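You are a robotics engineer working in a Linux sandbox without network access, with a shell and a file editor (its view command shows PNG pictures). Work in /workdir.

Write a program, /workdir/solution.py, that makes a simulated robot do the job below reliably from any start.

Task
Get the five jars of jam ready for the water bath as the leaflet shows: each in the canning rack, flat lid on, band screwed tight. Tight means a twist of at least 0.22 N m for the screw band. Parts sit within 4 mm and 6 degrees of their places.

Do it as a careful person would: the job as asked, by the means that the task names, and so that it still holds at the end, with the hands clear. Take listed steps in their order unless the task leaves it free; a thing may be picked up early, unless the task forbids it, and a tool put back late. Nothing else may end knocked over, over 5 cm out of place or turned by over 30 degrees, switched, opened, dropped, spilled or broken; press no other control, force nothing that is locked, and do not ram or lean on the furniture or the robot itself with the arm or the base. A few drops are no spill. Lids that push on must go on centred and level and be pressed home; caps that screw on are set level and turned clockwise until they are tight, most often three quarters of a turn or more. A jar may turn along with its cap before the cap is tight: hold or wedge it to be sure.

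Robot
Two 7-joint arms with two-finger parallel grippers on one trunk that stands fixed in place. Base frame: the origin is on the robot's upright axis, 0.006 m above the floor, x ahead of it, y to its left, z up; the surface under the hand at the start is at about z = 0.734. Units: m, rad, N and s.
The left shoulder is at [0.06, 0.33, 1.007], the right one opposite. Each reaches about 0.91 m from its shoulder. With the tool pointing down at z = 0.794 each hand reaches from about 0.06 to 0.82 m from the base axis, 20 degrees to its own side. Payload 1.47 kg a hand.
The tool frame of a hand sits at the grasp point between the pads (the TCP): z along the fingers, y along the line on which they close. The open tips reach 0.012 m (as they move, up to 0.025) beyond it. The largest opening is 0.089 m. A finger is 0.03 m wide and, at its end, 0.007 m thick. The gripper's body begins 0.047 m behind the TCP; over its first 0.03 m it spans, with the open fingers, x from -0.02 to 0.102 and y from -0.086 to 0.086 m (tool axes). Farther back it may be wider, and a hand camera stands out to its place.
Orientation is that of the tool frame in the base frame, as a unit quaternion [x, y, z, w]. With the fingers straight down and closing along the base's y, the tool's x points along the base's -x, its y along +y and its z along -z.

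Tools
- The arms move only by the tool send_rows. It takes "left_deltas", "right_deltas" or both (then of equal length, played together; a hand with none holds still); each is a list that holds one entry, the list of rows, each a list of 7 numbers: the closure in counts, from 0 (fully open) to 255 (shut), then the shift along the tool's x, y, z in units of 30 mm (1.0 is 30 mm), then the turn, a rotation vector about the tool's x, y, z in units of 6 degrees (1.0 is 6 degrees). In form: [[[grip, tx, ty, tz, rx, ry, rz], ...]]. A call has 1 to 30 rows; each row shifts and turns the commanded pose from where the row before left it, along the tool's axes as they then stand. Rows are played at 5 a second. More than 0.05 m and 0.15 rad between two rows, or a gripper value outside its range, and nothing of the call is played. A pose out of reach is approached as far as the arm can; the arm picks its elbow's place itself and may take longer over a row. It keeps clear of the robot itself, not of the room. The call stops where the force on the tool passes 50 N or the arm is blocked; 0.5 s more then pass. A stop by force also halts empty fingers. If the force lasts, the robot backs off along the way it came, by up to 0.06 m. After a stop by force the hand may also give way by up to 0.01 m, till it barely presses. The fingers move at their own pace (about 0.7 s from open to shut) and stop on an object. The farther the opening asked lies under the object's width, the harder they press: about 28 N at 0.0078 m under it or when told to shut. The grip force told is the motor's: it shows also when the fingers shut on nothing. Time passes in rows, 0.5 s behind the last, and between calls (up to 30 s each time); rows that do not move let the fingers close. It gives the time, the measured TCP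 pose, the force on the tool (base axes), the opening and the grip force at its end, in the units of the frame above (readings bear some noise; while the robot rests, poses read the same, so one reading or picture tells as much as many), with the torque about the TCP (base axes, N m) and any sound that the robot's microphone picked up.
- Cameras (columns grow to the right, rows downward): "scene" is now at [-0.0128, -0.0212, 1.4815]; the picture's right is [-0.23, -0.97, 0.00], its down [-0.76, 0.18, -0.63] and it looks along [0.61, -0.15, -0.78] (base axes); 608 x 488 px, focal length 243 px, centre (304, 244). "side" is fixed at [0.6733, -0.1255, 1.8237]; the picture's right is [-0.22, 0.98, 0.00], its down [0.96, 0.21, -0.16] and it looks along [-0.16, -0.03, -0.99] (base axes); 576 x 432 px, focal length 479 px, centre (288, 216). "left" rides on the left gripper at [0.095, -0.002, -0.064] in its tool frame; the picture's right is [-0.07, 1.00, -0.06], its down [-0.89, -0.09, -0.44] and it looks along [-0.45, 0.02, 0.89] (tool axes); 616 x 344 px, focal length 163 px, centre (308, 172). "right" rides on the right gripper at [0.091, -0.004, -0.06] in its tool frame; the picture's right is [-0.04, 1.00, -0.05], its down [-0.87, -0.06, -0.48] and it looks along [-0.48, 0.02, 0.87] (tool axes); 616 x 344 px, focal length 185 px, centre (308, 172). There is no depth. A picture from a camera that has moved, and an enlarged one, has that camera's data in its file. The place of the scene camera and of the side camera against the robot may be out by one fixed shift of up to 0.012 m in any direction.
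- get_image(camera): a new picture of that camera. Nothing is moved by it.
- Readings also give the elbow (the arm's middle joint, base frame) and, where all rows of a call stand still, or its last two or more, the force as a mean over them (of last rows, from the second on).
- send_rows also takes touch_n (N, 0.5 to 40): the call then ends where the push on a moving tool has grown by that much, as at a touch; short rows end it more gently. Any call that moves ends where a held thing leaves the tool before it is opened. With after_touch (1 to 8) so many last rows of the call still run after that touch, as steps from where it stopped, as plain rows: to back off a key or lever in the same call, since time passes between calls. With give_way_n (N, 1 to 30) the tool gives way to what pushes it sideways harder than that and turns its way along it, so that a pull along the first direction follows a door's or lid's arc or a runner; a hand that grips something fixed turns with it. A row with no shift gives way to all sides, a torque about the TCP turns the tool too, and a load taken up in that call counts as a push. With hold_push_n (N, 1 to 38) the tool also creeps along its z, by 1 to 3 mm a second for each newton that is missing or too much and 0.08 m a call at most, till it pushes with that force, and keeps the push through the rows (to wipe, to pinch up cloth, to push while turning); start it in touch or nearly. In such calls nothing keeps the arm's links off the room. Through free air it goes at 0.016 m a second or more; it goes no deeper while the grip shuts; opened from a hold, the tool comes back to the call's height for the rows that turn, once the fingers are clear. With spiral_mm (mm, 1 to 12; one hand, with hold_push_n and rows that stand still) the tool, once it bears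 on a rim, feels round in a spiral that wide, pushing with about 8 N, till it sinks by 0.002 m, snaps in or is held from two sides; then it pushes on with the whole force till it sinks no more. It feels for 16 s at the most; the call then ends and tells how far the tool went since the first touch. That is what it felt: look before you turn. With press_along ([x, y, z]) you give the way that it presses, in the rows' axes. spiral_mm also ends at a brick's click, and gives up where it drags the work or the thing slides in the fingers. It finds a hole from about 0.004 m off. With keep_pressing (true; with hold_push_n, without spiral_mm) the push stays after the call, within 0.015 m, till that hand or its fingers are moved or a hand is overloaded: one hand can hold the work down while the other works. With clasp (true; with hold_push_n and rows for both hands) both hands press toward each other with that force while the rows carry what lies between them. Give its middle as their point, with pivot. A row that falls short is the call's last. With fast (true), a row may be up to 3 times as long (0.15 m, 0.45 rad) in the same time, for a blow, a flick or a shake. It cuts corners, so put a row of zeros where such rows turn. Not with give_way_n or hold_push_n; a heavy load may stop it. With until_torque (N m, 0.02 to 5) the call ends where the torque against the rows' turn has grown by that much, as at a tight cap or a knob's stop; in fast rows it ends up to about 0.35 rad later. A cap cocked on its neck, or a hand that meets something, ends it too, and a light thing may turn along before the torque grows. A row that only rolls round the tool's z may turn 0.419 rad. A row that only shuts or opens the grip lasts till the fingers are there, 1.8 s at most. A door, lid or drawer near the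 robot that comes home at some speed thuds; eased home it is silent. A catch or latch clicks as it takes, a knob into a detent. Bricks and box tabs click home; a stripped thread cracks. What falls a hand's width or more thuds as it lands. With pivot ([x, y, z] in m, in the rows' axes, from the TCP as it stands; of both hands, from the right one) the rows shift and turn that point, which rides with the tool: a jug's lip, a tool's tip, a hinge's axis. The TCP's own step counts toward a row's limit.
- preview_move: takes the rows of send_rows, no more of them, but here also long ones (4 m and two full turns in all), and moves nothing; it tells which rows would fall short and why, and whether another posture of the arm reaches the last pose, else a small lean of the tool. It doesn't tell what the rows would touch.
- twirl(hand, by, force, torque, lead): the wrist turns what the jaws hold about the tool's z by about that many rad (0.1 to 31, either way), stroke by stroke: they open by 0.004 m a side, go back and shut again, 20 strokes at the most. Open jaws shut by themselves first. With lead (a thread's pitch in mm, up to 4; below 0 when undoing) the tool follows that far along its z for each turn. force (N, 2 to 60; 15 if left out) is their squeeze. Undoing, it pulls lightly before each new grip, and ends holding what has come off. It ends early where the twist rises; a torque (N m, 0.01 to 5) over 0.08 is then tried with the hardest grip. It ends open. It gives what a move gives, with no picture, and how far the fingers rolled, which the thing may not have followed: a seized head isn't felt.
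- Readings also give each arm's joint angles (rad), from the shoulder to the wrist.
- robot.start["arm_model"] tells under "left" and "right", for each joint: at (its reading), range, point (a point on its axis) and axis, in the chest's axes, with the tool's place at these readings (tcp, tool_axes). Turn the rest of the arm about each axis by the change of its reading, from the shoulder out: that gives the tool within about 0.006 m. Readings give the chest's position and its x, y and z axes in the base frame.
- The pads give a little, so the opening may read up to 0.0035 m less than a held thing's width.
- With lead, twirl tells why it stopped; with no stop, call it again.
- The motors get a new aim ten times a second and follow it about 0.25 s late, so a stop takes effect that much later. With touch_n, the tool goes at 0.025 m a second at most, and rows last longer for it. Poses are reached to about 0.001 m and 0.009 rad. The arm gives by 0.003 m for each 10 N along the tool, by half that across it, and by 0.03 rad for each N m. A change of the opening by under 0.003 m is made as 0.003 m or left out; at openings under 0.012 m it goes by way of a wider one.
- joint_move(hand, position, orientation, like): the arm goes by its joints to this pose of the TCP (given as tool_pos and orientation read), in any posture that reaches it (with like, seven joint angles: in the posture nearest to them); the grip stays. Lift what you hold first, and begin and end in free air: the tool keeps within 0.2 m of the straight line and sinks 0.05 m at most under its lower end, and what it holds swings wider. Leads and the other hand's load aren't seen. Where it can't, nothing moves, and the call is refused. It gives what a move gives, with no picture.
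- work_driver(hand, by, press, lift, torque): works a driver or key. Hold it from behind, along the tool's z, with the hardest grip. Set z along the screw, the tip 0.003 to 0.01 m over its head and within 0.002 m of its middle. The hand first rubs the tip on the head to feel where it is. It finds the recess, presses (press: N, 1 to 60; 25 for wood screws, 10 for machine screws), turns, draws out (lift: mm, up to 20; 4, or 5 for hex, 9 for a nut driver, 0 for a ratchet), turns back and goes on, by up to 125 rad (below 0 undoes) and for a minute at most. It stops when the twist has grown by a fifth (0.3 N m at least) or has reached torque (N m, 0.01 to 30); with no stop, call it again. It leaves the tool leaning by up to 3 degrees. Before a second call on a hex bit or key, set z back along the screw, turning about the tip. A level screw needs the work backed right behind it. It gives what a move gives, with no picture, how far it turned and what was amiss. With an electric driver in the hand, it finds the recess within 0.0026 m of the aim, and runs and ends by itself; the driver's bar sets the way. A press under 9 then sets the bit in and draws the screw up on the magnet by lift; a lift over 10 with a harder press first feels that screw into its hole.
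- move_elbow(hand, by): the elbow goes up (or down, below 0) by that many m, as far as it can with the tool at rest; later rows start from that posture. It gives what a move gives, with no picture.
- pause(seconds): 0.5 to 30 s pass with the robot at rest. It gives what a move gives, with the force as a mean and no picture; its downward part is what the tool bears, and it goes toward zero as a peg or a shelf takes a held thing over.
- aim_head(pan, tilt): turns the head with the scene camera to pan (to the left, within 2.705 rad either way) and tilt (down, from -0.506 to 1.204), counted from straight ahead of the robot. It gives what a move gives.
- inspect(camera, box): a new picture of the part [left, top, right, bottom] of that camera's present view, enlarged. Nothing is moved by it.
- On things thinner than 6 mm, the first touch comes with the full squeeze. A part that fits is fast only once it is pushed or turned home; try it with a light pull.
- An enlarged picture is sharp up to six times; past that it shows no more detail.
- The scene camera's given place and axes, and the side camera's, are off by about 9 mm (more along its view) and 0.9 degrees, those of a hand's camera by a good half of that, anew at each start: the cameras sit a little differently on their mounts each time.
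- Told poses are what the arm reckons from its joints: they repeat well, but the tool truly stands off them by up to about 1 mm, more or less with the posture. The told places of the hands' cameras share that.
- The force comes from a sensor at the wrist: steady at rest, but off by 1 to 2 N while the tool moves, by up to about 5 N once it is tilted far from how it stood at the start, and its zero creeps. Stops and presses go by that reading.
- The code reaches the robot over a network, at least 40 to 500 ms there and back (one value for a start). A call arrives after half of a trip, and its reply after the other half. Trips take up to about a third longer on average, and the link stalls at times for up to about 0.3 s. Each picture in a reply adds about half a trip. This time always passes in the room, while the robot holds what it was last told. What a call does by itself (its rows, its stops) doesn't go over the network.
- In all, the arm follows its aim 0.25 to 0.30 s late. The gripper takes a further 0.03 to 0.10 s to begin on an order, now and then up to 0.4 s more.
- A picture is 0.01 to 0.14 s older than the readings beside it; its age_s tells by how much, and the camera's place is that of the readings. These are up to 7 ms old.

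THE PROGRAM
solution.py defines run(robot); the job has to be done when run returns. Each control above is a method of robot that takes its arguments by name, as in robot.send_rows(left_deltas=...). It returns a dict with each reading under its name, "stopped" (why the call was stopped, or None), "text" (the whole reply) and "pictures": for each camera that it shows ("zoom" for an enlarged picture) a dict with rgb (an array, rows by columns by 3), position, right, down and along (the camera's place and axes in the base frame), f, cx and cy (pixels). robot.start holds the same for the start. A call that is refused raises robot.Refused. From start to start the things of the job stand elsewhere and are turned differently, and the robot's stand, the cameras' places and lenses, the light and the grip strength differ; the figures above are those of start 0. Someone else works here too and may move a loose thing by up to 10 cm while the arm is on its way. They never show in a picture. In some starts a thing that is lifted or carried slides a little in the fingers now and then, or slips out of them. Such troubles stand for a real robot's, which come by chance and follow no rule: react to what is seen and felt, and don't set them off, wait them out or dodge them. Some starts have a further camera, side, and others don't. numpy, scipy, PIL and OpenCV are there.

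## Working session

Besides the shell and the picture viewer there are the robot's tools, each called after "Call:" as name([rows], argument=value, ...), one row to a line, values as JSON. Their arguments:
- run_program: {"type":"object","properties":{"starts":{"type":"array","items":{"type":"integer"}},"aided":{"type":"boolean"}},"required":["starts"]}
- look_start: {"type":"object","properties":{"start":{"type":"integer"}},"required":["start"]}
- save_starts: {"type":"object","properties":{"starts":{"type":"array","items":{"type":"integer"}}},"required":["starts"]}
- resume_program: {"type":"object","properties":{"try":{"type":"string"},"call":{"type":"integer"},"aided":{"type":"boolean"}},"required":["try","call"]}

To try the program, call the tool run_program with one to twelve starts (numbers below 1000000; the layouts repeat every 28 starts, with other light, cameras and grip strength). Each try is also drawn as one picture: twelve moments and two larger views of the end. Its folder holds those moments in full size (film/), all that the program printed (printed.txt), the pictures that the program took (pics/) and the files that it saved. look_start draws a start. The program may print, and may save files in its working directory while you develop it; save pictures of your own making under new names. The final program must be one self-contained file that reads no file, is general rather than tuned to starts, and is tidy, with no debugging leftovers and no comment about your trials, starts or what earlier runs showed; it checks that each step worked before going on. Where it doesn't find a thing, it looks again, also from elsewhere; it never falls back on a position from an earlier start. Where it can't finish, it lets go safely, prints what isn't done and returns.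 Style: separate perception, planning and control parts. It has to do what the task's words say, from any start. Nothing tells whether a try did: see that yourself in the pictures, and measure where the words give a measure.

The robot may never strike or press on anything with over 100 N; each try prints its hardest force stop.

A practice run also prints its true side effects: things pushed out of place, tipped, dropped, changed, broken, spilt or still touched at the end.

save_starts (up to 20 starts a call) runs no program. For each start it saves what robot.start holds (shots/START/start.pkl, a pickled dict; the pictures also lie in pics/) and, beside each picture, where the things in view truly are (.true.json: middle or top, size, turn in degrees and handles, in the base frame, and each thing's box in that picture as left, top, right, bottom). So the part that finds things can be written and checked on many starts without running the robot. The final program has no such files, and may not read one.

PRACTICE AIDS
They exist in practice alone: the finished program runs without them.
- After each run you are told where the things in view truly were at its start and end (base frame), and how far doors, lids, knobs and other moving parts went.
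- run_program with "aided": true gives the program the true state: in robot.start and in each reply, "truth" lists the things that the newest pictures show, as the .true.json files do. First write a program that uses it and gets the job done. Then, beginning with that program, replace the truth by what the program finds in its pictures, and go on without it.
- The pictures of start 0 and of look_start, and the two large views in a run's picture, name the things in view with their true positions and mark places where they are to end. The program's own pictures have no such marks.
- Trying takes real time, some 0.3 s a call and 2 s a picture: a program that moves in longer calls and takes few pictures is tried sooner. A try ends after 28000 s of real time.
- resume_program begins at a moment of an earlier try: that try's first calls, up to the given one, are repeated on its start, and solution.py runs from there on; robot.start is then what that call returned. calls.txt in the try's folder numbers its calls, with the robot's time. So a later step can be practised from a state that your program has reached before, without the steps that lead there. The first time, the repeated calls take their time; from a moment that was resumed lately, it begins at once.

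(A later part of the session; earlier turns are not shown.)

```bash
cd /workdir; grep -E "REL|bear_down|ease|TROUBLE|held thing|tighten>feel" runs/017_start3/trace.txt | sed -e "s/  */ /g; s/, / /g; s/\[('[a-z]*_still pressing with' [0-9]*)\]//; s/q \[[^]]*\]//; s/tighten>//" | cut -c1-190
```

```text
#247 t431 l feel 10 {'touch_n': 3.0} [0.5661 -0.089 0.8347] F [0.0 -0.6 0.9] T [0.03 0.0 0.02] R [66.4 -0.1] o 0.0189 0.1  STOP:stopped in row 6 (left hand): TOUCH; the commanded pose now li
#248 t433 l feel 6 {'touch_n': 3.0} [0.5661 -0.089 0.8347] F [0.2 -0.5 1.0] T [0.02 0.01 -0.02] R [66.4 -0.1] o 0.0189 0.1  STOP:stopped in row 3 (left hand): TOUCH; the commanded pose now l
#249 t434 l bear_down 4 {'hold_push_n': 6.800000000000001} [0.5666 -0.0887 0.8345] F [-1.9 -0.9 6.2] T [-0.05 0.07 -0.02] R [66.3 -0.2] o 0.0189 0.1  [('left_still pressing with' 6.8)]
#250 t436 l bear_down 4 {'hold_push_n': 13.600000000000001} [0.5668 -0.0881 0.8342] F [-2.0 -1.2 13.8] T [-0.2 0.14 -0.02] R [66.9 -0.1] o 0.0189 0.4  [('left_still pressing with' 13.6)]
#251 t437 l bear_down 4 {'hold_push_n': 20.4} [0.5671 -0.088 0.834] F [-3.6 -1.5 20.3] T [-0.27 0.29 -0.03] R [67.2 -0.4] o 0.0189 1.1  [('left_still pressing with' 20.4)]
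#252 t439 l bear_down 4 {'hold_push_n': 27.200000000000003} [0.5675 -0.0883 0.8339] F [-4.8 -1.7 28.2] T [-0.41 0.36 -0.06] R [66.8 -0.2] o 0.0191 1.6  [('left_still pressing with' 27.2)]
#253 t441 l bear_down 4 {'hold_push_n': 32.3} [0.5676 -0.088 0.8339] F [-3.3 -3.5 33.6] T [-0.57 0.29 -0.03] R [66.6 -0.1] o 0.0189 0.3  [('left_still pressing with' 32.3)]
#254 t442 l bear_down 4 {'hold_push_n': 34.0} [0.5678 -0.088 0.8339] F [-2.7 -3.4 36.2] T [-0.6 0.28 0.0] R [66.4 -0. ] o 0.0189 0.8  
#255 t444 l bear_down 4 {'hold_push_n': 34.0} [0.5679 -0.088 0.8339] F [-3.2 -1.9 36.8] T [-0.57 0.3 -0.02] R [66.3 -0. ] o 0.0191 1.0  
 REL start [-13.0 -176.0 -172.0] rel 201.0 lid 4.0
 REL way 1 0.05 0.22 0.07 0.40 [-17.0 -180.0 -175.0] rel 202.0 lid 5.0
 REL way 1 0.05 0.33 0.36 0.34 [-33.0 164.0 169.0] rel 202.0 lid 5.0
 REL way -1 0.06 -0.03 -0.12 -0.19 -0.18 -0.16 -0.02 -0.01 -0.01 -0.01 -0.06 -0.14 -0.14 [-30.0 166.0 171.0] rel 201.0 lid 5.0
 REL way -1 0.03 0.00 -0.01 0.01 [-22.0 167.0 172.0] rel 194.0 lid 5.0
 REL way 1 0.01 0.04 0.32 0.25 [-38.0 158.0 163.0] rel 201.0 lid 5.0
#300 t505 l ease_off 10 {'hold_push_n': 2.0} [0.5646 -0.089 0.8357] F [-0.5 -0.3 1.7] T [0.0 0.01 -0.01] R [64.4 1.4] o 0.0191 0.1  STOP:stopped in row 7 (left hand): the held thing left the
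!! TROUBLE #300 stopped in row 7 (left hand): the held thing left the tool; the commanded pose is now the measured one
#314 t540 l feel 10 {'touch_n': 3.0} [0.6385 -0.1205 0.8347] F [-0.3 -0.4 1.4] T [0.09 -0.01 0.07] R [66.3 0.1] o 0.0191 0.2  STOP:stopped in row 6 (left hand): TOUCH; the commanded pose now
#315 t542 l feel 7 {'touch_n': 3.0} [0.6388 -0.1204 0.8347] F [-0.2 -0.1 1.3] T [0.03 -0.03 0.07] R [66.3 0.1] o 0.0191 0.1  STOP:stopped in row 4 (left hand): TOUCH; the commanded pose now 
#316 t543 l bear_down 4 {'hold_push_n': 6.800000000000001} [0.6388 -0.1197 0.8346] F [-1.2 -0.8 6.2] T [-0.09 0.03 0.05] R [66.4 -0.2] o 0.0191 0.2  [('left_still pressing with' 6.8)]
#317 t545 l bear_down 4 {'hold_push_n': 13.600000000000001} [0.6387 -0.1193 0.8342] F [-1.6 -1.5 13.4] T [-0.21 0.05 0.07] R [67. -0.2] o 0.0191 0.5  [('left_still pressing with' 13.6)]
#318 t546 l bear_down 4 {'hold_push_n': 20.4} [0.6386 -0.1192 0.834] F [-1.3 -3.7 20.3] T [-0.41 0.05 0.07] R [66.9 -0.2] o 0.0191 0.1  [('left_still pressing with' 20.4)]
#319 t548 l bear_down 4 {'hold_push_n': 27.200000000000003} [0.6399 -0.1178 0.834] F [-0.3 -4.1 26.4] T [-0.48 -0.02 0.08] R [66.8 -0.1] o 0.0177 0.0  [('left_still pressing with' 27.2)]
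#320 t551 l bear_down 4 {'hold_push_n': 32.3} [0.6409 -0.1171 0.8335] F [-2.3 -2.7 33.4] T [-0.62 0.14 0.06] R [66.9 -0.1] o 0.0189 0.2  [('left_still pressing with' 32.3)]
#321 t552 l bear_down 4 {'hold_push_n': 34.0} [0.6408 -0.1171 0.8335] F [-2.8 -2.6 36.8] T [-0.64 0.12 0.03] R [66.9 0. ] o 0.0189 0.1  
#322 t554 l bear_down 4 {'hold_push_n': 34.0} [0.641 -0.1174 0.8338] F [-0.9 -3.3 37.5] T [-0.69 0.15 0.06] R [66.1 -0.1] o 0.0189 0.2  
 REL start [161.0 1.0 -64.0] rel 135.0 lid 295.0
 REL way 1 0.01 0.29 0.22 0.16 [144.0 -11.0 -76.0] rel 140.0 lid 295.0
 REL way 1 0.01 0.07 0.08 0.25 [138.0 -17.0 -82.0] rel 140.0 lid 295.0
 REL way -1 -0.01 -0.20 -0.15 -0.09 -0.03 -0.04 -0.04 -0.02 -0.03 -0.02 -0.02 -0.03 -0.03 [147.0 -10.0 -90.0] rel 123.0 lid 280.0
 REL way -1 -0.00 -0.01 0.00 0.02 [164.0 -10.0 -90.0] rel 106.0 lid 280.0
 REL way 1 0.02 0.02 0.01 -0.01 [147.0 -11.0 -90.0] rel 123.0 lid 281.0
#372 t623 l ease_off 10 {'hold_push_n': 2.0} [0.6383 -0.1237 0.8356] F [-0.4 1.4 4.6] T [-0.02 -0.07 0.07] R [63.4 1.4] o 0.0168 0.0  
```

```bash
cd /workdir && wc -l src/*.py dev/*.py && cat src/0_common.py && cat src/4_control.py
```

```text
   196 src/0_common.py
   229 src/1_views.py
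   236 src/2_parts.py
   322 src/3_model.py
   157 src/4_control.py
   424 src/5_job.py
    57 dev/base.py
    21 dev/e1.py
    57 dev/e2.py
    31 dev/e3.py
    20 dev/e4.py
    24 dev/e5.py
    30 dev/e6.py
    39 dev/e7.py
    65 dev/e8.py
     9 dev/ed.py
    25 dev/grid.py
    91 dev/harness.py
    30 dev/lib.py
    28 dev/r1.py
     8 dev/show.py
  1535 dev/sol.py
    11 dev/t.py
    14 dev/t_cand.py
    18 dev/t_fit.py
    11 dev/t_leaf.py
    37 dev/t_map.py
    40 dev/t_plan.py
    18 dev/t_rack.py
    14 dev/t_res.py
    20 dev/t_ring.py
    21 dev/t_ring2.py
    20 dev/t_survey.py
     7 dev/v1.py
    20 dev/v2.py
     9 dev/v3.py
    27 dev/x_torque.py
    11 dev/yaws.py
  3932 total
"""Get five jars of jam ready for the water bath.

The steps follow the leaflet: every jar into a ring of the rack, a flat lid on
every jar, then a band screwed tight on every jar. For the final twist one hand
holds the lid down, so that the jar cannot turn along, while the other turns.

Parts of the file: geometry, perception, planning, control, the job.
"""
from dataclasses import dataclass, replace
from itertools import product

import cv2
import numpy as np
from scipy import ndimage
from scipy.optimize import least_squares, linear_sum_assignment
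from scipy.spatial import cKDTree
from scipy.spatial.transform import Rotation

# =============================================================================
# Geometry
# =============================================================================

HANDS = ("left", "right")
SIDE = {"left": 1.0, "right": -1.0}
OTHER = {"left": "right", "right": "left"}
X, Y, UP = np.eye(3)
COUNT = 5

# Shapes of the kit in m. All share one scale factor, measured on the rack.
PLATE_RADIUS = 0.1095
PLATE_THICKNESS = 0.007
HOLE_RADII = 0.0231 + 0.01385 * np.arange(6)
HOLES_PER_CIRCLE = 30
HOLE_PHASE = np.radians(-3.0)
RING_CIRCLE = 0.0714
RING_RADIUS = 0.032
RING_HEIGHT = 0.028
KNOB_RADIUS = 0.011
KNOB_HEIGHT = 0.045
BOARD_THICKNESS = 0.008
PEG_HEIGHT = 0.0115
LEAFLET_LEAN = 0.5
LEAFLET_SIZE = (0.42, 0.31)
RADIUS = {"jar": 0.0273, "lid": 0.0247, "band": 0.0278}
HEIGHT = {"jar": 0.0645, "lid": 0.0039, "band": 0.0147}
JAR_PROFILE = [(0.025, 0.0), (0.0273, 0.014), (0.0273, 0.04)]
LID_RECESS = 0.0015

PAD_HALF_WIDTH = 0.016
TURN_STEP = 0.14
CARRY_HEIGHT = 0.17
PRESS_OPENING = 0.018
TWIST_STROKE = 0.3


class Mishap(Exception):
    """A step didn't work out as planned."""


def unit(vector):
    return np.asarray(vector, float) / max(np.linalg.norm(vector), 1e-12)


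def wrap(angle):
    return (angle + np.pi) % (2 * np.pi) - np.pi


def azimuth(vector):
    return np.arctan2(vector[1], vector[0])


def heading(angle):
    """Level unit vectors for one or more azimuths."""
    return np.stack([np.cos(angle), np.sin(angle), np.zeros_like(angle)], -1)


def turn(vectors):
    """Rotation matrices for one or more rotation vectors."""
    vectors = np.asarray(vectors, float)
    if vectors.ndim == 1:
        return cv2.Rodrigues(vectors)[0]
    return Rotation.from_rotvec(vectors.reshape(-1, 3)).as_matrix().reshape(*vectors.shape, 3)


def rotvec(matrices):
    return Rotation.from_matrix(matrices.reshape(-1, 3, 3)).as_rotvec().reshape(matrices.shape[:-1])


def about(axis, angles):
    return turn(np.multiply.outer(angles, axis))


def tilt_to(axis):
    """The shortest rotation that takes the vertical to the axis."""
    normal = np.array([-axis[1], axis[0], 0.0])
    angle = np.arctan2(np.linalg.norm(normal), axis[2])
    return turn(unit(normal if normal.any() else X) * angle)


def level_distance(a, b):
    return float(np.hypot(a[0] - b[0], a[1] - b[1]))


@dataclass
class Pose:
    """A frame, or an array of frames: the origin p, and the axes as the columns of R."""
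    p: np.ndarray
    R: np.ndarray

    def __post_init__(self):
        shape = np.broadcast_shapes(np.shape(self.p), self.R.shape[:-1])
        self.p, self.R = np.broadcast_to(self.p, shape), np.broadcast_to(self.R, shape + (3,))

    def __getitem__(self, index):
        return Pose(self.p[index], self.R[index])

    def __len__(self):
        return len(self.p)

    def __matmul__(self, other):
        return Pose(self.p + (self.R @ other.p[..., None])[..., 0], self.R @ other.R)

    @classmethod
    def join(cls, poses):
        return cls(np.vstack([pose.p for pose in poses]), np.vstack([pose.R.reshape(-1, 3, 3) for pose in poses]))

    def inverse(self):
        back = self.R.swapaxes(-1, -2)
        return Pose(-(back @ self.p[..., None])[..., 0], back)

    def apply(self, points):
        origin = self.p if self.p.ndim == 1 or np.ndim(points) == 1 else self.p[..., None, :]
        return np.asarray(points) @ self.R.swapaxes(-1, -2) + origin

    def shifted(self, shift):
        return Pose(self.p + shift, self.R)

    def swung(self, centre, angles):
        """This frame turned about the vertical through the centre."""
        return Pose(centre, about(UP, angles)) @ self.shifted(-centre)


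@dataclass(eq=False)
class Part:
    """A jar, lid or band: the middle of its top and its axis (foot to top)."""
    kind: str
    top: np.ndarray
    axis: np.ndarray
    scale: float
    score: float = 0.0
    failures: int = 0

    @property
    def radius(self):
        return RADIUS[self.kind] * self.scale

    @property
    def height(self):
        return HEIGHT[self.kind] * self.scale

    @property
    def middle(self):
        return self.top - self.axis * self.height / 2

    @property
    def tilt(self):
        return float(np.arccos(np.clip(self.axis[2], -1.0, 1.0)))

    @property
    def frame(self):
        return Pose(self.top, tilt_to(self.axis))

    def moved(self, pose):
        return replace(self, top=pose.apply(self.top), axis=pose.R @ self.axis)


@dataclass
class Rack:
    """The rack: the middle of its plate's top and the azimuth of ring 0."""
    centre: np.ndarray
    yaw: float
    scale: float

    @property
    def table(self):
        return self.centre[2] - PLATE_THICKNESS * self.scale

    def seat(self, ring):
        """The point of the plate under the middle of a ring."""
        return self.centre + RING_CIRCLE * self.scale * heading(self.yaw + 2 * np.pi * ring / COUNT)

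    def holes(self):
        steps = np.arange(HOLES_PER_CIRCLE) + 0.5 * np.arange(len(HOLE_RADII))[:, None]
        ways = heading(self.yaw + HOLE_PHASE + 2 * np.pi * steps / HOLES_PER_CIRCLE)
        return self.centre + self.scale * (HOLE_RADII[:, None, None] * ways).reshape(-1, 3)



# =============================================================================
# Control
# =============================================================================

GRIP_OPENINGS = [0.0, 0.0104, 0.0187, 0.0367, 0.054, 0.072, 0.0889]
GRIP_COUNTS = [255, 225, 200, 150, 100, 50, 0]
ROW_SHIFT, ROW_TURN = 0.03, np.radians(6)
ARM_GIVE, WRIST_GIVE = 0.0003, 0.05


class Arm:
    """One arm with its hand: its latest readings and the moves made of rows."""

    def __init__(self, robot, hand, readings):
        self.robot, self.hand, self.readings = robot, hand, readings
        self.closure = 0

    def read(self, name):
        return np.array(self.readings[f"{self.hand}_{name}"], float)

    @property
    def pose(self):
        return Pose(self.read("tool_pos"), Rotation.from_quat(self.read("orientation")).as_matrix())

    @property
    def posture(self):
        return self.read("joint angles")

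    @property
    def roll(self):
        return self.posture[6]

    @property
    def holding(self):
        return self.closure == 255 and self.read("opening") > 0.002

    def take_in(self, reply):
        """Note a move's readings; True if it ended at a touch or twist that was asked for."""
        self.readings.update(reply)
        if reply["stopped"] and "asked" not in reply["stopped"]:
            raise Mishap(reply["stopped"])
        if "out of reach" in reply["text"]:
            raise Mishap(f"the {self.hand} hand fell short")
        return bool(reply["stopped"])

    def go(self, pose, posture):
        self.take_in(self.robot.joint_move(hand=self.hand, position=pose.p.tolist(), like=posture.tolist(),
                                           orientation=Rotation.from_matrix(np.array(pose.R)).as_quat().tolist()))

    def play(self, motions, **options):
        rows = [[self.closure, *map(float, motion)] for motion in motions]
        calls = [{f"{self.hand}_deltas": [rows[first:first + 30]]} for first in range(0, len(rows), 30)]
        return any(self.take_in(self.robot.send_rows(**call, **options)) for call in calls)

    def follow(self, poses, rest=1, **options):
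        steps = Pose.join([self.pose, poses[:-1]]).inverse() @ poses
        motions = np.c_[steps.p / ROW_SHIFT, rotvec(steps.R) / ROW_TURN]
        return self.play(np.vstack([motions, np.zeros((rest, 6))]), **options)

    def move(self, goal, step=0.02):
        self.follow(between(self.pose, goal, step))

    def feel(self, goal, step=0.005, force=3.0):
        """Go toward the goal until something is touched twice at one place; True if so."""
        touched = np.full(3, np.inf)
        for _ in range(8):
            if not self.follow(between(self.pose, goal, step), rest=0, touch_n=force):
                return False
            if np.linalg.norm(self.pose.p - touched) < 0.002 or np.linalg.norm(self.pose.p - goal.p) < 0.004:
                break
            touched, step = self.pose.p, min(step, 0.002)
        return True

    def approach(self, goal):
        if self.feel(goal, force=4.0):
            raise Mishap(f"the {self.hand} hand met something on its way")

    def settle(self, goal):
        """Take out what a longer move has left of the way to the goal."""
        for _ in range(2):
            rest = self.pose.inverse() @ goal
            if np.linalg.norm(rest.p) > 0.0005 or np.linalg.norm(rotvec(rest.R)) > 0.012:
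                self.move(goal)

    def rise(self, height):
        if self.pose.p[2] < height - 0.005:
            self.move(self.pose.shifted(UP * (height - self.pose.p[2])), 0.015)

    def grip(self, opening):
        closure = int(round(np.interp(opening, GRIP_OPENINGS, GRIP_COUNTS)))
        if closure != self.closure:
            self.closure = closure
            self.play(np.zeros((1, 6)))

    def swing(self, centre, angle, step=TURN_STEP, **options):
        """Turn about the vertical through the centre, clockwise if the angle is above 0."""
        angles = np.linspace(0, -angle, int(np.ceil(abs(angle) / step)) + 1)[1:]
        return self.follow(self.pose.swung(centre, angles), **options)

    def load(self, point):
        """The force on the hand, and its moment about the point."""
        force = self.read("contact_force")
        return np.array([force, self.read("torque") + np.cross(self.pose.p - point, force)])

    def bear_down(self, point, force, unloaded):
        """Build up a straight push on the point with the edges of both fingertips, and keep it."""
        attitude, along = self.pose.R, heading(azimuth(self.pose.R[:, 2]))
        for share in (0.2, 0.4, 0.6, 0.8, 0.95, 1.0, 1.0):
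            push, moment = self.load(point) - unloaded
            attitude = turn(along * (moment @ along) * WRIST_GIVE) @ attitude
            goal = Pose(self.pose.p + push * [1, 1, 0] * ARM_GIVE, attitude)
            self.follow(goal[None], rest=3, keep_pressing=True, **self.pressing(share * force, -attitude[:, 0]))

    def ease_off(self, way):
        """Let a push that way die down."""
        if -self.read("contact_force") @ way > 6.0:
            self.play(np.zeros((10, 6)), **self.pressing(2.0, way))

    def pressing(self, force, way=-UP):
        """The options of a call that keeps pushing that way."""
        return {"hold_push_n": force, "press_along": (self.pose.R.T @ way).tolist()}


class Cameras:
    """Takes pictures and corrects them for the cameras' mounting errors."""

    def __init__(self, robot, arms):
        self.robot, self.arms = robot, arms
        views = {name: View.of(name, robot.start["pictures"][name]) for name in ("scene", *HANDS)}
        self.lenses = {**views, **{hand: replace(views[hand], pose=arms[hand].pose.inverse() @ views[hand].pose)
                                   for hand in HANDS}}
        self.errors = {}

    def view(self, camera, picture):
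        return View.of(camera, picture).corrected(self.errors.get(camera, np.zeros(6)))

    def whole(self, camera):
        return self.view(camera, self.robot.get_image(camera=camera)["pictures"][camera])

    def zoom(self, camera, centres, radius):
        """An enlarged view that takes in level discs round the centres."""
        lens = self.lenses[camera]
        if camera in HANDS:
            lens = replace(lens, pose=self.arms[camera].pose @ lens.pose)
        rims = np.reshape(centres, (-1, 1, 3)) + radius * heading(YAWS)
        pixels = np.clip(lens.project(rims.reshape(-1, 3)), 0, lens.size)
        if np.ptp(pixels, axis=0).min() < 8:
            return self.whole(camera)
        box = [int(value) for value in (*pixels.min(0), *pixels.max(0))]
        return self.view(camera, self.robot.inspect(camera=camera, box=box)["pictures"]["zoom"])

    def aim_head(self, point):
        way = point - self.lenses["scene"].pose.p
        self.robot.aim_head(pan=float(azimuth(way)), tilt=float(min(-np.arcsin(unit(way)[2]), 1.2)))
        self.lenses["scene"] = self.whole("scene")
```

```bash
cd /workdir && cat src/5_job.py
```

```text
# =============================================================================
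# The job
# =============================================================================

TABLE_GUESS = 0.738
RESISTING_TWIST, LEAST_TWIST, AIMED_TWIST = 0.14, 0.25, 0.31
RUNNING_PUSH, HOLDING_PUSH = 6.0, 34.0
THREAD_PITCH, THREAD_LENGTH = 0.0042, 0.0065
# Where the top of each part belongs, above the rack's plate.
SEATED = {"jar": 0.0645, "lid": 0.0657, "band": 0.0672}
# Turn of the camera from straight out, lean toward the shoulder, lean to the side.
ATTITUDES = [(2.2, 0.0, 0.0), (1.3, 0.1, 0.5), (0.0, 0.65, 0.0), (-1.3, 0.1, -0.5), (-2.2, 0.0, 0.0)]


class Job:
    def __init__(self, robot):
        readings = dict(robot.start)
        chest = Pose(np.array(readings["chest position"]), turn(rotvec(np.array(readings["chest axes"]).T)))
        self.troubles = (Mishap, robot.Refused)
        self.arms = {hand: Arm(robot, hand, readings) for hand in HANDS}
        self.cameras = Cameras(robot, self.arms)
        self.planner = Planner({hand: Kinematics(readings["arm_model"][hand], chest) for hand in HANDS},
                               {hand: self.cameras.lenses[hand].pose.p for hand in HANDS})
        self.rack = self.leaflet = self.ground = self.origin = None
        self.loose = []
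        self.rings = [{} for _ in range(COUNT)]
        self.twists = [0.0] * COUNT

    # ---- getting about ----

    def obstacles(self, spared=None):
        """All that is in the way, but for what stands where the spared part does."""
        parts = self.loose + [part for ring in self.rings for part in ring.values()]
        parts = [part for part in parts if spared is None or level_distance(part.top, spared.top) > 0.02]
        return Obstacles(self.rack, parts, self.leaflet, self.ground)

    def above(self, pose):
        return pose.shifted(UP * (self.rack.table + CARRY_HEIGHT - pose.p[2]))

    def travel(self, arm, goal, near=None):
        """Go through free air by the joints, to a posture with the elbow up unless another is given."""
        kinematics = self.planner.kinematics[arm.hand]
        (posture,), _ = kinematics.solve(goal[None], None if near is None else near[None])
        for detour in self.planner.path(arm.hand, arm.posture, posture, self.rack and self.obstacles())[:-1]:
            arm.go(kinematics.forward(detour[None])[0][0], detour)
        arm.go(goal, posture)

    def is_parked(self, hand):
        return np.linalg.norm(self.arms[hand].pose.p - self.planner.park(hand).p) < 0.03

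    def park(self, *hands):
        for hand in hands:
            if not self.is_parked(hand):
                self.arms[hand].rise((self.rack.table if self.rack else TABLE_GUESS) + CARRY_HEIGHT)
                self.travel(self.arms[hand], self.planner.park(hand))

    def take_arm(self, hand):
        self.park(OTHER[hand])
        return self.arms[hand]

    # ---- looking ----

    def spot_rack(self, scale, scales):
        """A sighting of the rack by the head camera, wherever it stands."""
        z = self.rack.centre[2] if self.rack else TABLE_GUESS + PLATE_THICKNESS
        for aside in (0.0, -0.3, 0.3):
            middle = np.array([0.55, aside, z])
            if aside:
                self.cameras.aim_head(middle)
            for place in rack_candidates(self.cameras.zoom("scene", middle, 0.36), z):
                sighting = sight_rack(self.cameras.zoom("scene", place, 0.15), Rack(place, 0.0, scale), scales, 0.05)
                if sighting:
                    return sighting
        raise Mishap("the rack isn't to be seen")

    def calibrate(self):
        """Find the rack and, by its holes seen from many sides, how the cameras truly sit."""
        self.park(*HANDS)
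        first = self.spot_rack(1.0, np.arange(0.86, 1.2, 0.02))
        self.rack, sightings = first.rack, [first]
        self.leaflet = find_leaflet(self.cameras.whole("scene"), self.rack)
        for hand in HANDS:
            arm = self.take_arm(hand)
            for pose in self.planner.lookouts(hand, self.rack.centre, self.obstacles(), ATTITUDES):
                self.travel(arm, pose)
                view = self.cameras.zoom(hand, self.rack.centre, 0.125)
                sightings += filter(None, [sight_rack(view, self.rack, np.arange(0.9, 1.11, 0.02), 0.045)])
        self.park(*HANDS)
        last = sight_rack(self.cameras.zoom("scene", self.rack.centre, 0.14), self.rack)
        if not last or level_distance(last.rack.centre, self.rack.centre) > 0.002:
            raise Mishap("the rack has been moved")
        if any(sum(sighting.view.camera == hand for sighting in sightings) < 3 for hand in HANDS):
            raise Mishap("the hands' cameras don't make out the rack")
        rack, errors = calibrate(sightings, self.rack)
        self.rack = find_rings([s.view.corrected(errors[s.view.camera]) for s in sightings], rack)
        self.cameras.errors = errors

    def model(self, kind, place):
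        """A part as it would lie at that place of the table: lids on pegs, the rest maybe on a board."""
        scale = self.rack.scale
        foot = BOARD_THICKNESS + PEG_HEIGHT * scale if kind == "lid" else BOARD_THICKNESS / 2
        return Part(kind, np.r_[place[:2], self.rack.table + foot + HEIGHT[kind] * scale], UP, scale)

    def seated(self, kind, ring):
        """A part as it is to sit at a ring, over what is there already."""
        below = [part.top for other, part in self.rings[ring].items() if other != kind] or [self.rack.seat(ring)]
        height = self.rack.centre[2] + SEATED[kind] * self.rack.scale
        return Part(kind, np.r_[np.mean(below, 0)[:2], height], UP, self.rack.scale)

    def open_rings(self, kind):
        return [ring for ring in range(COUNT) if len(self.rings[ring]) == list(SEATED).index(kind)]

    def gather(self, view, middle, half):
        """Add the loose parts that the view shows round a place."""
        obstacles = self.obstacles()

        def allowed(place):
            return (level_distance(place, self.rack.centre) > PLATE_RADIUS * self.rack.scale
                    and obstacles.to_leaflet(place) > 0.005
                    and all(level_distance(place, part.top) > 0.035 for part in self.loose))

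        for kind in SEATED:
            if all(kind in ring for ring in self.rings):
                continue
            for part in find_parts(view, self.model(kind, middle), half, allowed):
                if kind == "jar" and view.camera == "scene":
                    closer = self.cameras.zoom("scene", part.middle, 0.08)
                    part, = best_of([part, fit_part(closer, self.model(kind, part.top), 0.015)], 1)
                if allowed(part.top):
                    self.loose.append(part)

    def follow_rack(self, rack):
        """Take the rack to stand as now seen, with all that is in it."""
        change = Pose(rack.centre, about(UP, rack.yaw - self.rack.yaw)) @ Pose(-self.rack.centre, np.eye(3))
        self.rings = [{kind: part.moved(change) for kind, part in ring.items()} for ring in self.rings]
        self.rack = rack

    def survey(self, kind):
        """See how things stand now; look on from elsewhere while parts of the kind are missing."""
        self.park(*HANDS)
        sighting = sight_rack(self.cameras.zoom("scene", self.rack.centre, 0.14), self.rack, reach=0.008)
        if sighting:
            self.follow_rack(sighting.rack)
        else:
            sighting = self.spot_rack(self.rack.scale, (1.0,))
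            rack = find_rings([sighting.view], sighting.rack)
            self.follow_rack(replace(rack, yaw=nearest_yaw(rack.yaw, self.rack.yaw, 2 * np.pi / COUNT)))
        view = self.cameras.whole("scene")
        self.leaflet, self.ground = find_leaflet(view, self.rack), Ground(view, self.rack)
        before, self.loose = self.loose, []
        looks = [("scene", 0.0, aside, 0.36) for aside in (0.33, -0.33)]
        looks += [("scene", ahead, aside, 0.22) for ahead in (-0.15, 0.15) for aside in (0.5, 0.17, -0.17, -0.5)]
        looks += [(hand, ahead, aside * SIDE[hand], 0.22) for hand in HANDS
                  for ahead, aside in ((0.05, 0.08), (0.1, 0.35), (-0.12, 0.3))]
        for number, (camera, ahead, aside, half) in enumerate(looks):
            if number >= 2 and sum(part.kind == kind for part in self.loose) >= len(self.open_rings(kind)):
                break
            middle = self.rack.centre + [ahead, aside, 0.0]
            if camera in HANDS:
                for pose in self.planner.lookouts(camera, middle, self.obstacles(), [(0.0, 0.2, 0.0)]):
                    self.travel(self.take_arm(camera), pose)
            self.gather(self.cameras.zoom(camera, middle, half), middle, half)
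        for part in self.loose:
            part.failures = sum(old.failures for old in before if level_distance(old.top, part.top) < 0.02)

    def check(self, arm, part, reach, spread):
        """The part as the hand's camera finds it near where it is taken to be."""
        view = self.cameras.zoom(arm.hand, [part.top, part.top - part.axis * part.height], part.radius + 0.025)
        found = fit_part(view, part, reach, spread)
        if not is_seen(view, found):
            raise Mishap(f"the {part.kind} isn't where it should be")
        return found

    # ---- picking and placing ----

    def pick(self, arm, part, hold_costs):
        """Take the part up; returns it in the tool's frame."""
        holds = [(hold, cost) for (hold, _), cost in zip(holds_of(part), hold_costs) if np.isfinite(cost)]
        obstacles = self.obstacles(part)
        arm.grip(2 * part.radius + WIDE)
        self.travel(arm, self.above(self.planner.best_pose(arm.hand, part, holds, WIDE, obstacles, arm.roll)))
        part = self.check(arm, self.model(part.kind, part.top), 0.015, (0.005, 0.2))
        grasp = self.planner.best_pose(arm.hand, part, holds, WIDE, obstacles, arm.roll)
        clear = part.axis * ((part.top - grasp.p) @ part.axis + 0.04)
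        self.travel(arm, self.above(grasp.shifted(clear)))
        arm.approach(grasp.shifted(clear))
        found = self.check(arm, part, 0.004, (0.002, 0.05))
        grasp = grasp.shifted(found.top - part.top)
        arm.settle(grasp.shifted(clear))
        if arm.feel(grasp, 0.003) and np.linalg.norm(arm.pose.p - grasp.p) > 0.003:
            raise Mishap(f"the fingers don't get down beside the {part.kind}")
        part = self.check(arm, found, 0.004, (0.002, 0.05))
        arm.grip(0.0)
        self.origin = arm.pose
        if abs(arm.read("opening") - 2 * part.radius) > 0.007:
            raise Mishap(f"the fingers didn't shut on the {part.kind}")
        held = part.moved(arm.pose.inverse())
        arm.rise(self.rack.table + CARRY_HEIGHT)
        return held

    def check_held(self, arm, held):
        """The held part in the tool's frame, as it sits there now."""
        if not arm.holding:
            raise Mishap(f"the {held.kind} has slipped out of the fingers")
        return self.check(arm, held.moved(arm.pose), 0.012, (0.005, 0.15)).moved(arm.pose.inverse())

    def check_ring(self, arm, ring):
        """Look at the uppermost thing at a ring, or at the rack if the ring is empty."""
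        if self.rings[ring]:
            kind = list(self.rings[ring])[-1]
            self.rings[ring][kind] = self.check(arm, self.rings[ring][kind], 0.006, (0.002, 0.05))
            return
        sighting = sight_rack(self.cameras.zoom(arm.hand, self.rack.centre, 0.11), self.rack, reach=0.008)
        if not sighting:
            raise Mishap("the rack isn't where it was")
        self.follow_rack(sighting.rack)

    def bring(self, arm, held, ring):
        """Set the held part down at its ring; returns it in the tool's frame, and how far above its seat it is."""
        held = self.check_held(arm, held)
        place, hold = self.seated(held.kind, ring), held.frame.inverse()
        if held.kind == "band":
            pose, _ = self.planner.stroke(arm.hand, place, [hold], self.obstacles(place))
        else:
            pose = self.planner.best_pose(arm.hand, place, [(hold, 0.0)], SNUG, self.obstacles(place), arm.roll)
        self.travel(arm, self.above(pose))
        self.check_ring(arm, ring)
        place = self.seated(held.kind, ring)
        clear = UP * ({"jar": RING_HEIGHT, "lid": HEIGHT["lid"], "band": HEIGHT["band"]}[held.kind] * held.scale + 0.008)
        held = self.check_held(arm, held)
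        arm.settle(self.above(aligned(arm.pose, held, place)))
        arm.approach(aligned(arm.pose, held, place).shifted(clear))
        held = self.check_held(arm, held)
        pose = aligned(arm.pose, held, place)
        arm.settle(pose.shifted(clear))
        step, force = (0.002, 6.0) if held.kind == "jar" else (0.001, 3.0)
        arm.feel(pose.shifted(-UP * (0.001 if held.kind == "lid" else 0.003)), step, force)
        return held, arm.pose.p[2] - pose.p[2]

    def put(self, arm, held, ring):
        """Put a jar into its ring or a lid on its jar, and see that it sits."""
        held, gap = self.bring(arm, held, ring)
        if gap > 0.007:
            raise Mishap(f"the {held.kind} doesn't go down to its place")
        self.rings[ring][held.kind] = held.moved(arm.pose)
        arm.grip(2 * held.radius + SNUG)
        arm.rise(self.rack.table + CARRY_HEIGHT)
        self.confirm(arm, held.kind, ring)

    def confirm(self, arm, kind, ring, proud=0.0):
        """See that a part sits level at its place, or at most so much higher."""
        place = self.seated(kind, ring)
        self.rings[ring].pop(kind, None)
        part = self.check(arm, place, 0.012, (0.003, 0.1))
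        self.rings[ring][kind] = part
        offset = part.top - place.top
        if kind == "band":
            self.rings[ring].update({under: replace(self.rings[ring][under], top=np.r_[part.top[:2], self.rings[ring][under].top[2]])
                                     for under in ("jar", "lid")})
            offset[:2] = 0.0
        if np.linalg.norm(offset - UP * np.clip(offset[2], 0, proud)) > 0.0035 or part.tilt > 0.07:
            raise Mishap(f"the {kind} doesn't sit well")

    # ---- screwing ----

    def regrip(self, arm, band):
        """Take the band anew where the longest stroke begins; returns it as seen, and that stroke's angle."""
        holds = [hold_at(band, lean, DEPTHS["band"][0] * band.scale) for lean in LEANS[LEANS >= 0]]
        start, angle = self.planner.stroke(arm.hand, band, holds, self.obstacles(band))
        arm.grip(2 * band.radius + SNUG)
        arm.rise(arm.pose.p[2] + 0.03)
        self.travel(arm, start.shifted(0.03 * UP))
        found = self.check(arm, band, 0.005, (0.002, 0.05))
        start = start.shifted(found.top - band.top)
        arm.settle(start.shifted(0.02 * UP))
        arm.approach(start)
        arm.grip(0.0)
        return found, angle

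    def screw(self, arm, held, ring):
        """Set a band on its jar and turn it down, stroke by stroke, until the jar turns along."""
        held, gap = self.bring(arm, held, ring)
        if gap > 0.75 * held.height:
            raise Mishap("the band doesn't go over the jar's neck")
        place = self.seated("band", ring)
        _, room = self.planner.stroke(arm.hand, place, [held.frame.inverse()], self.obstacles(place))
        band = self.rings[ring]["band"] = held.moved(arm.pose)
        turned = 0.0
        while True:
            proud = max(band.top[2] - place.top[2], 0.0)
            needed = 1.5 + 1.25 * 2 * np.pi * proud / THREAD_PITCH
            arm.swing(band.top, min(room, needed), rest=0, **arm.pressing(RUNNING_PUSH))
            turned += room
            if needed <= room or turned > 25.0:
                break
            band, room = self.regrip(arm, replace(held.moved(arm.pose), axis=UP))
            held = band.moved(arm.pose.inverse())
        arm.grip(2 * band.radius + SNUG)
        arm.rise(self.rack.table + CARRY_HEIGHT)
        self.confirm(arm, "band", ring, THREAD_LENGTH)

    def twist(self, arm, band, grip):
        """Turn the band in short strokes from that grip until it resists; returns the greatest twist felt."""
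        twists, step = [], TWIST_STROKE / 3
        for _ in range(40):
            arm.settle(grip)
            unloaded = arm.load(band.top)
            arm.grip(0.0)
            for _ in range(3):
                arm.swing(band.top, step, 0.025, rest=0)
                twists.append((arm.load(band.top) - unloaded)[1, 2])
            arm.grip(2 * band.radius + SNUG)
            if max(twists) >= AIMED_TWIST or sum(twist > RESISTING_TWIST for twist in twists) >= 4:
                break
            if max(twists) < RESISTING_TWIST:
                grip = grip.shifted(-UP * THREAD_PITCH * TWIST_STROKE / (2 * np.pi))
        return max(twists)

    def tighten(self, ring):
        """Twist a band tight while the other hand holds the jar down by its lid."""
        band = replace(self.rings[ring]["band"], axis=UP)
        twists = self.planner.twists(band, self.obstacles(band))
        if not twists:
            raise Mishap("there is no room for both hands at the jar")
        twist = twists[0]
        turner, presser = self.take_arm(twist.hand), self.arms[OTHER[twist.hand]]
        turner.grip(2 * band.radius + SNUG)
        self.travel(turner, self.above(twist.grip))
        turner.approach(twist.grip.shifted(0.03 * UP))
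        found = self.check(turner, band, 0.006, (0.002, 0.05))
        shift = found.top - band.top
        turner.settle(twist.grip.shifted(shift + 0.025 * UP))
        turner.approach(twist.grip.shifted(shift))
        presser.grip(PRESS_OPENING)
        self.travel(presser, twist.ready.shifted(shift), twist.posture)
        try:
            presser.approach(twist.approach.shifted(shift))
            presser.approach(twist.press.shifted(shift + 0.007 * UP))
            presser.settle(twist.press.shifted(shift + 0.007 * UP))
            unloaded = presser.load(found.top)
            if not presser.feel(twist.press.shifted(shift - 0.012 * UP), 0.002):
                raise Mishap("the lid isn't to be felt")
            presser.bear_down(found.top, HOLDING_PUSH, unloaded)
            self.twists[ring] = self.twist(turner, found, twist.grip.shifted(shift))
        finally:
            turner.grip(2 * band.radius + SNUG)
            presser.ease_off(-twist.press.R[:, 0])
            presser.move(presser.pose.shifted(0.018 * UP), 0.005)
            presser.move(twist.approach.shifted(shift))
            presser.move(twist.ready.shifted(shift))
            self.park(presser.hand)
        turner.rise(self.rack.table + CARRY_HEIGHT)
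        self.confirm(turner, "band", ring)

    # ---- the steps in their order ----

    def let_go(self):
        """Put back what a hand still holds, and take the hands away."""
        for arm in self.arms.values():
            if arm.holding and np.linalg.norm(arm.pose.p - self.origin.p) > 0.005:
                arm.rise(self.rack.table + CARRY_HEIGHT)
                self.travel(arm, self.above(self.origin))
                arm.feel(self.origin, 0.003)
            if arm.closure == 255:
                arm.grip(arm.read("opening") + SNUG)
        self.park(*HANDS)

    def attempt(self, step, *arguments):
        try:
            step(*arguments)
            return True
        except self.troubles as trouble:
            print(f"Trouble: {trouble}")
            self.let_go()
            return False

    def serve_next(self, kind):
        parts, rings = [part for part in self.loose if part.kind == kind], self.open_rings(kind)
        if not parts:
            raise Mishap(f"no further {kind} is to be found")
        busy = next((hand for hand in HANDS if not self.is_parked(hand)), None)
        hand, i, j, costs = self.planner.transfer(parts, [self.seated(kind, ring) for ring in rings],
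                                                  self.obstacles, busy)
        arm = self.take_arm(hand)
        parts[i].failures += 1
        held = self.pick(arm, parts[i], costs)
        self.loose.remove(parts[i])
        (self.screw if kind == "band" else self.put)(arm, held, rings[j])

    def serve_all(self, kind):
        for _ in range(6):
            if self.open_rings(kind):
                self.survey(kind)
            while self.open_rings(kind) and self.attempt(self.serve_next, kind):
                pass

    def work(self):
        if not self.cameras.errors and not any(self.attempt(self.calibrate) for _ in range(3)):
            raise Mishap("the rack couldn't be located")
        for kind in SEATED:
            self.serve_all(kind)
        for ring in range(COUNT):
            if "band" in self.rings[ring] and not self.twists[ring]:
                self.attempt(self.tighten, ring)
        self.park(*HANDS)

    def report(self):
        for ring, parts in enumerate(self.rings):
            missing = [kind for kind in SEATED if kind not in parts]
            if missing:
                print(f"Not done: ring {ring + 1} lacks its {', '.join(missing)}.")
            else:
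                print(f"Ring {ring + 1}: band twisted with {self.twists[ring]:.2f} N m.")


def run(robot):
    job = Job(robot)
    try:
        job.attempt(job.work)
    except job.troubles as trouble:
        print(f"The hands couldn't be cleared: {trouble}")
    job.report()
```

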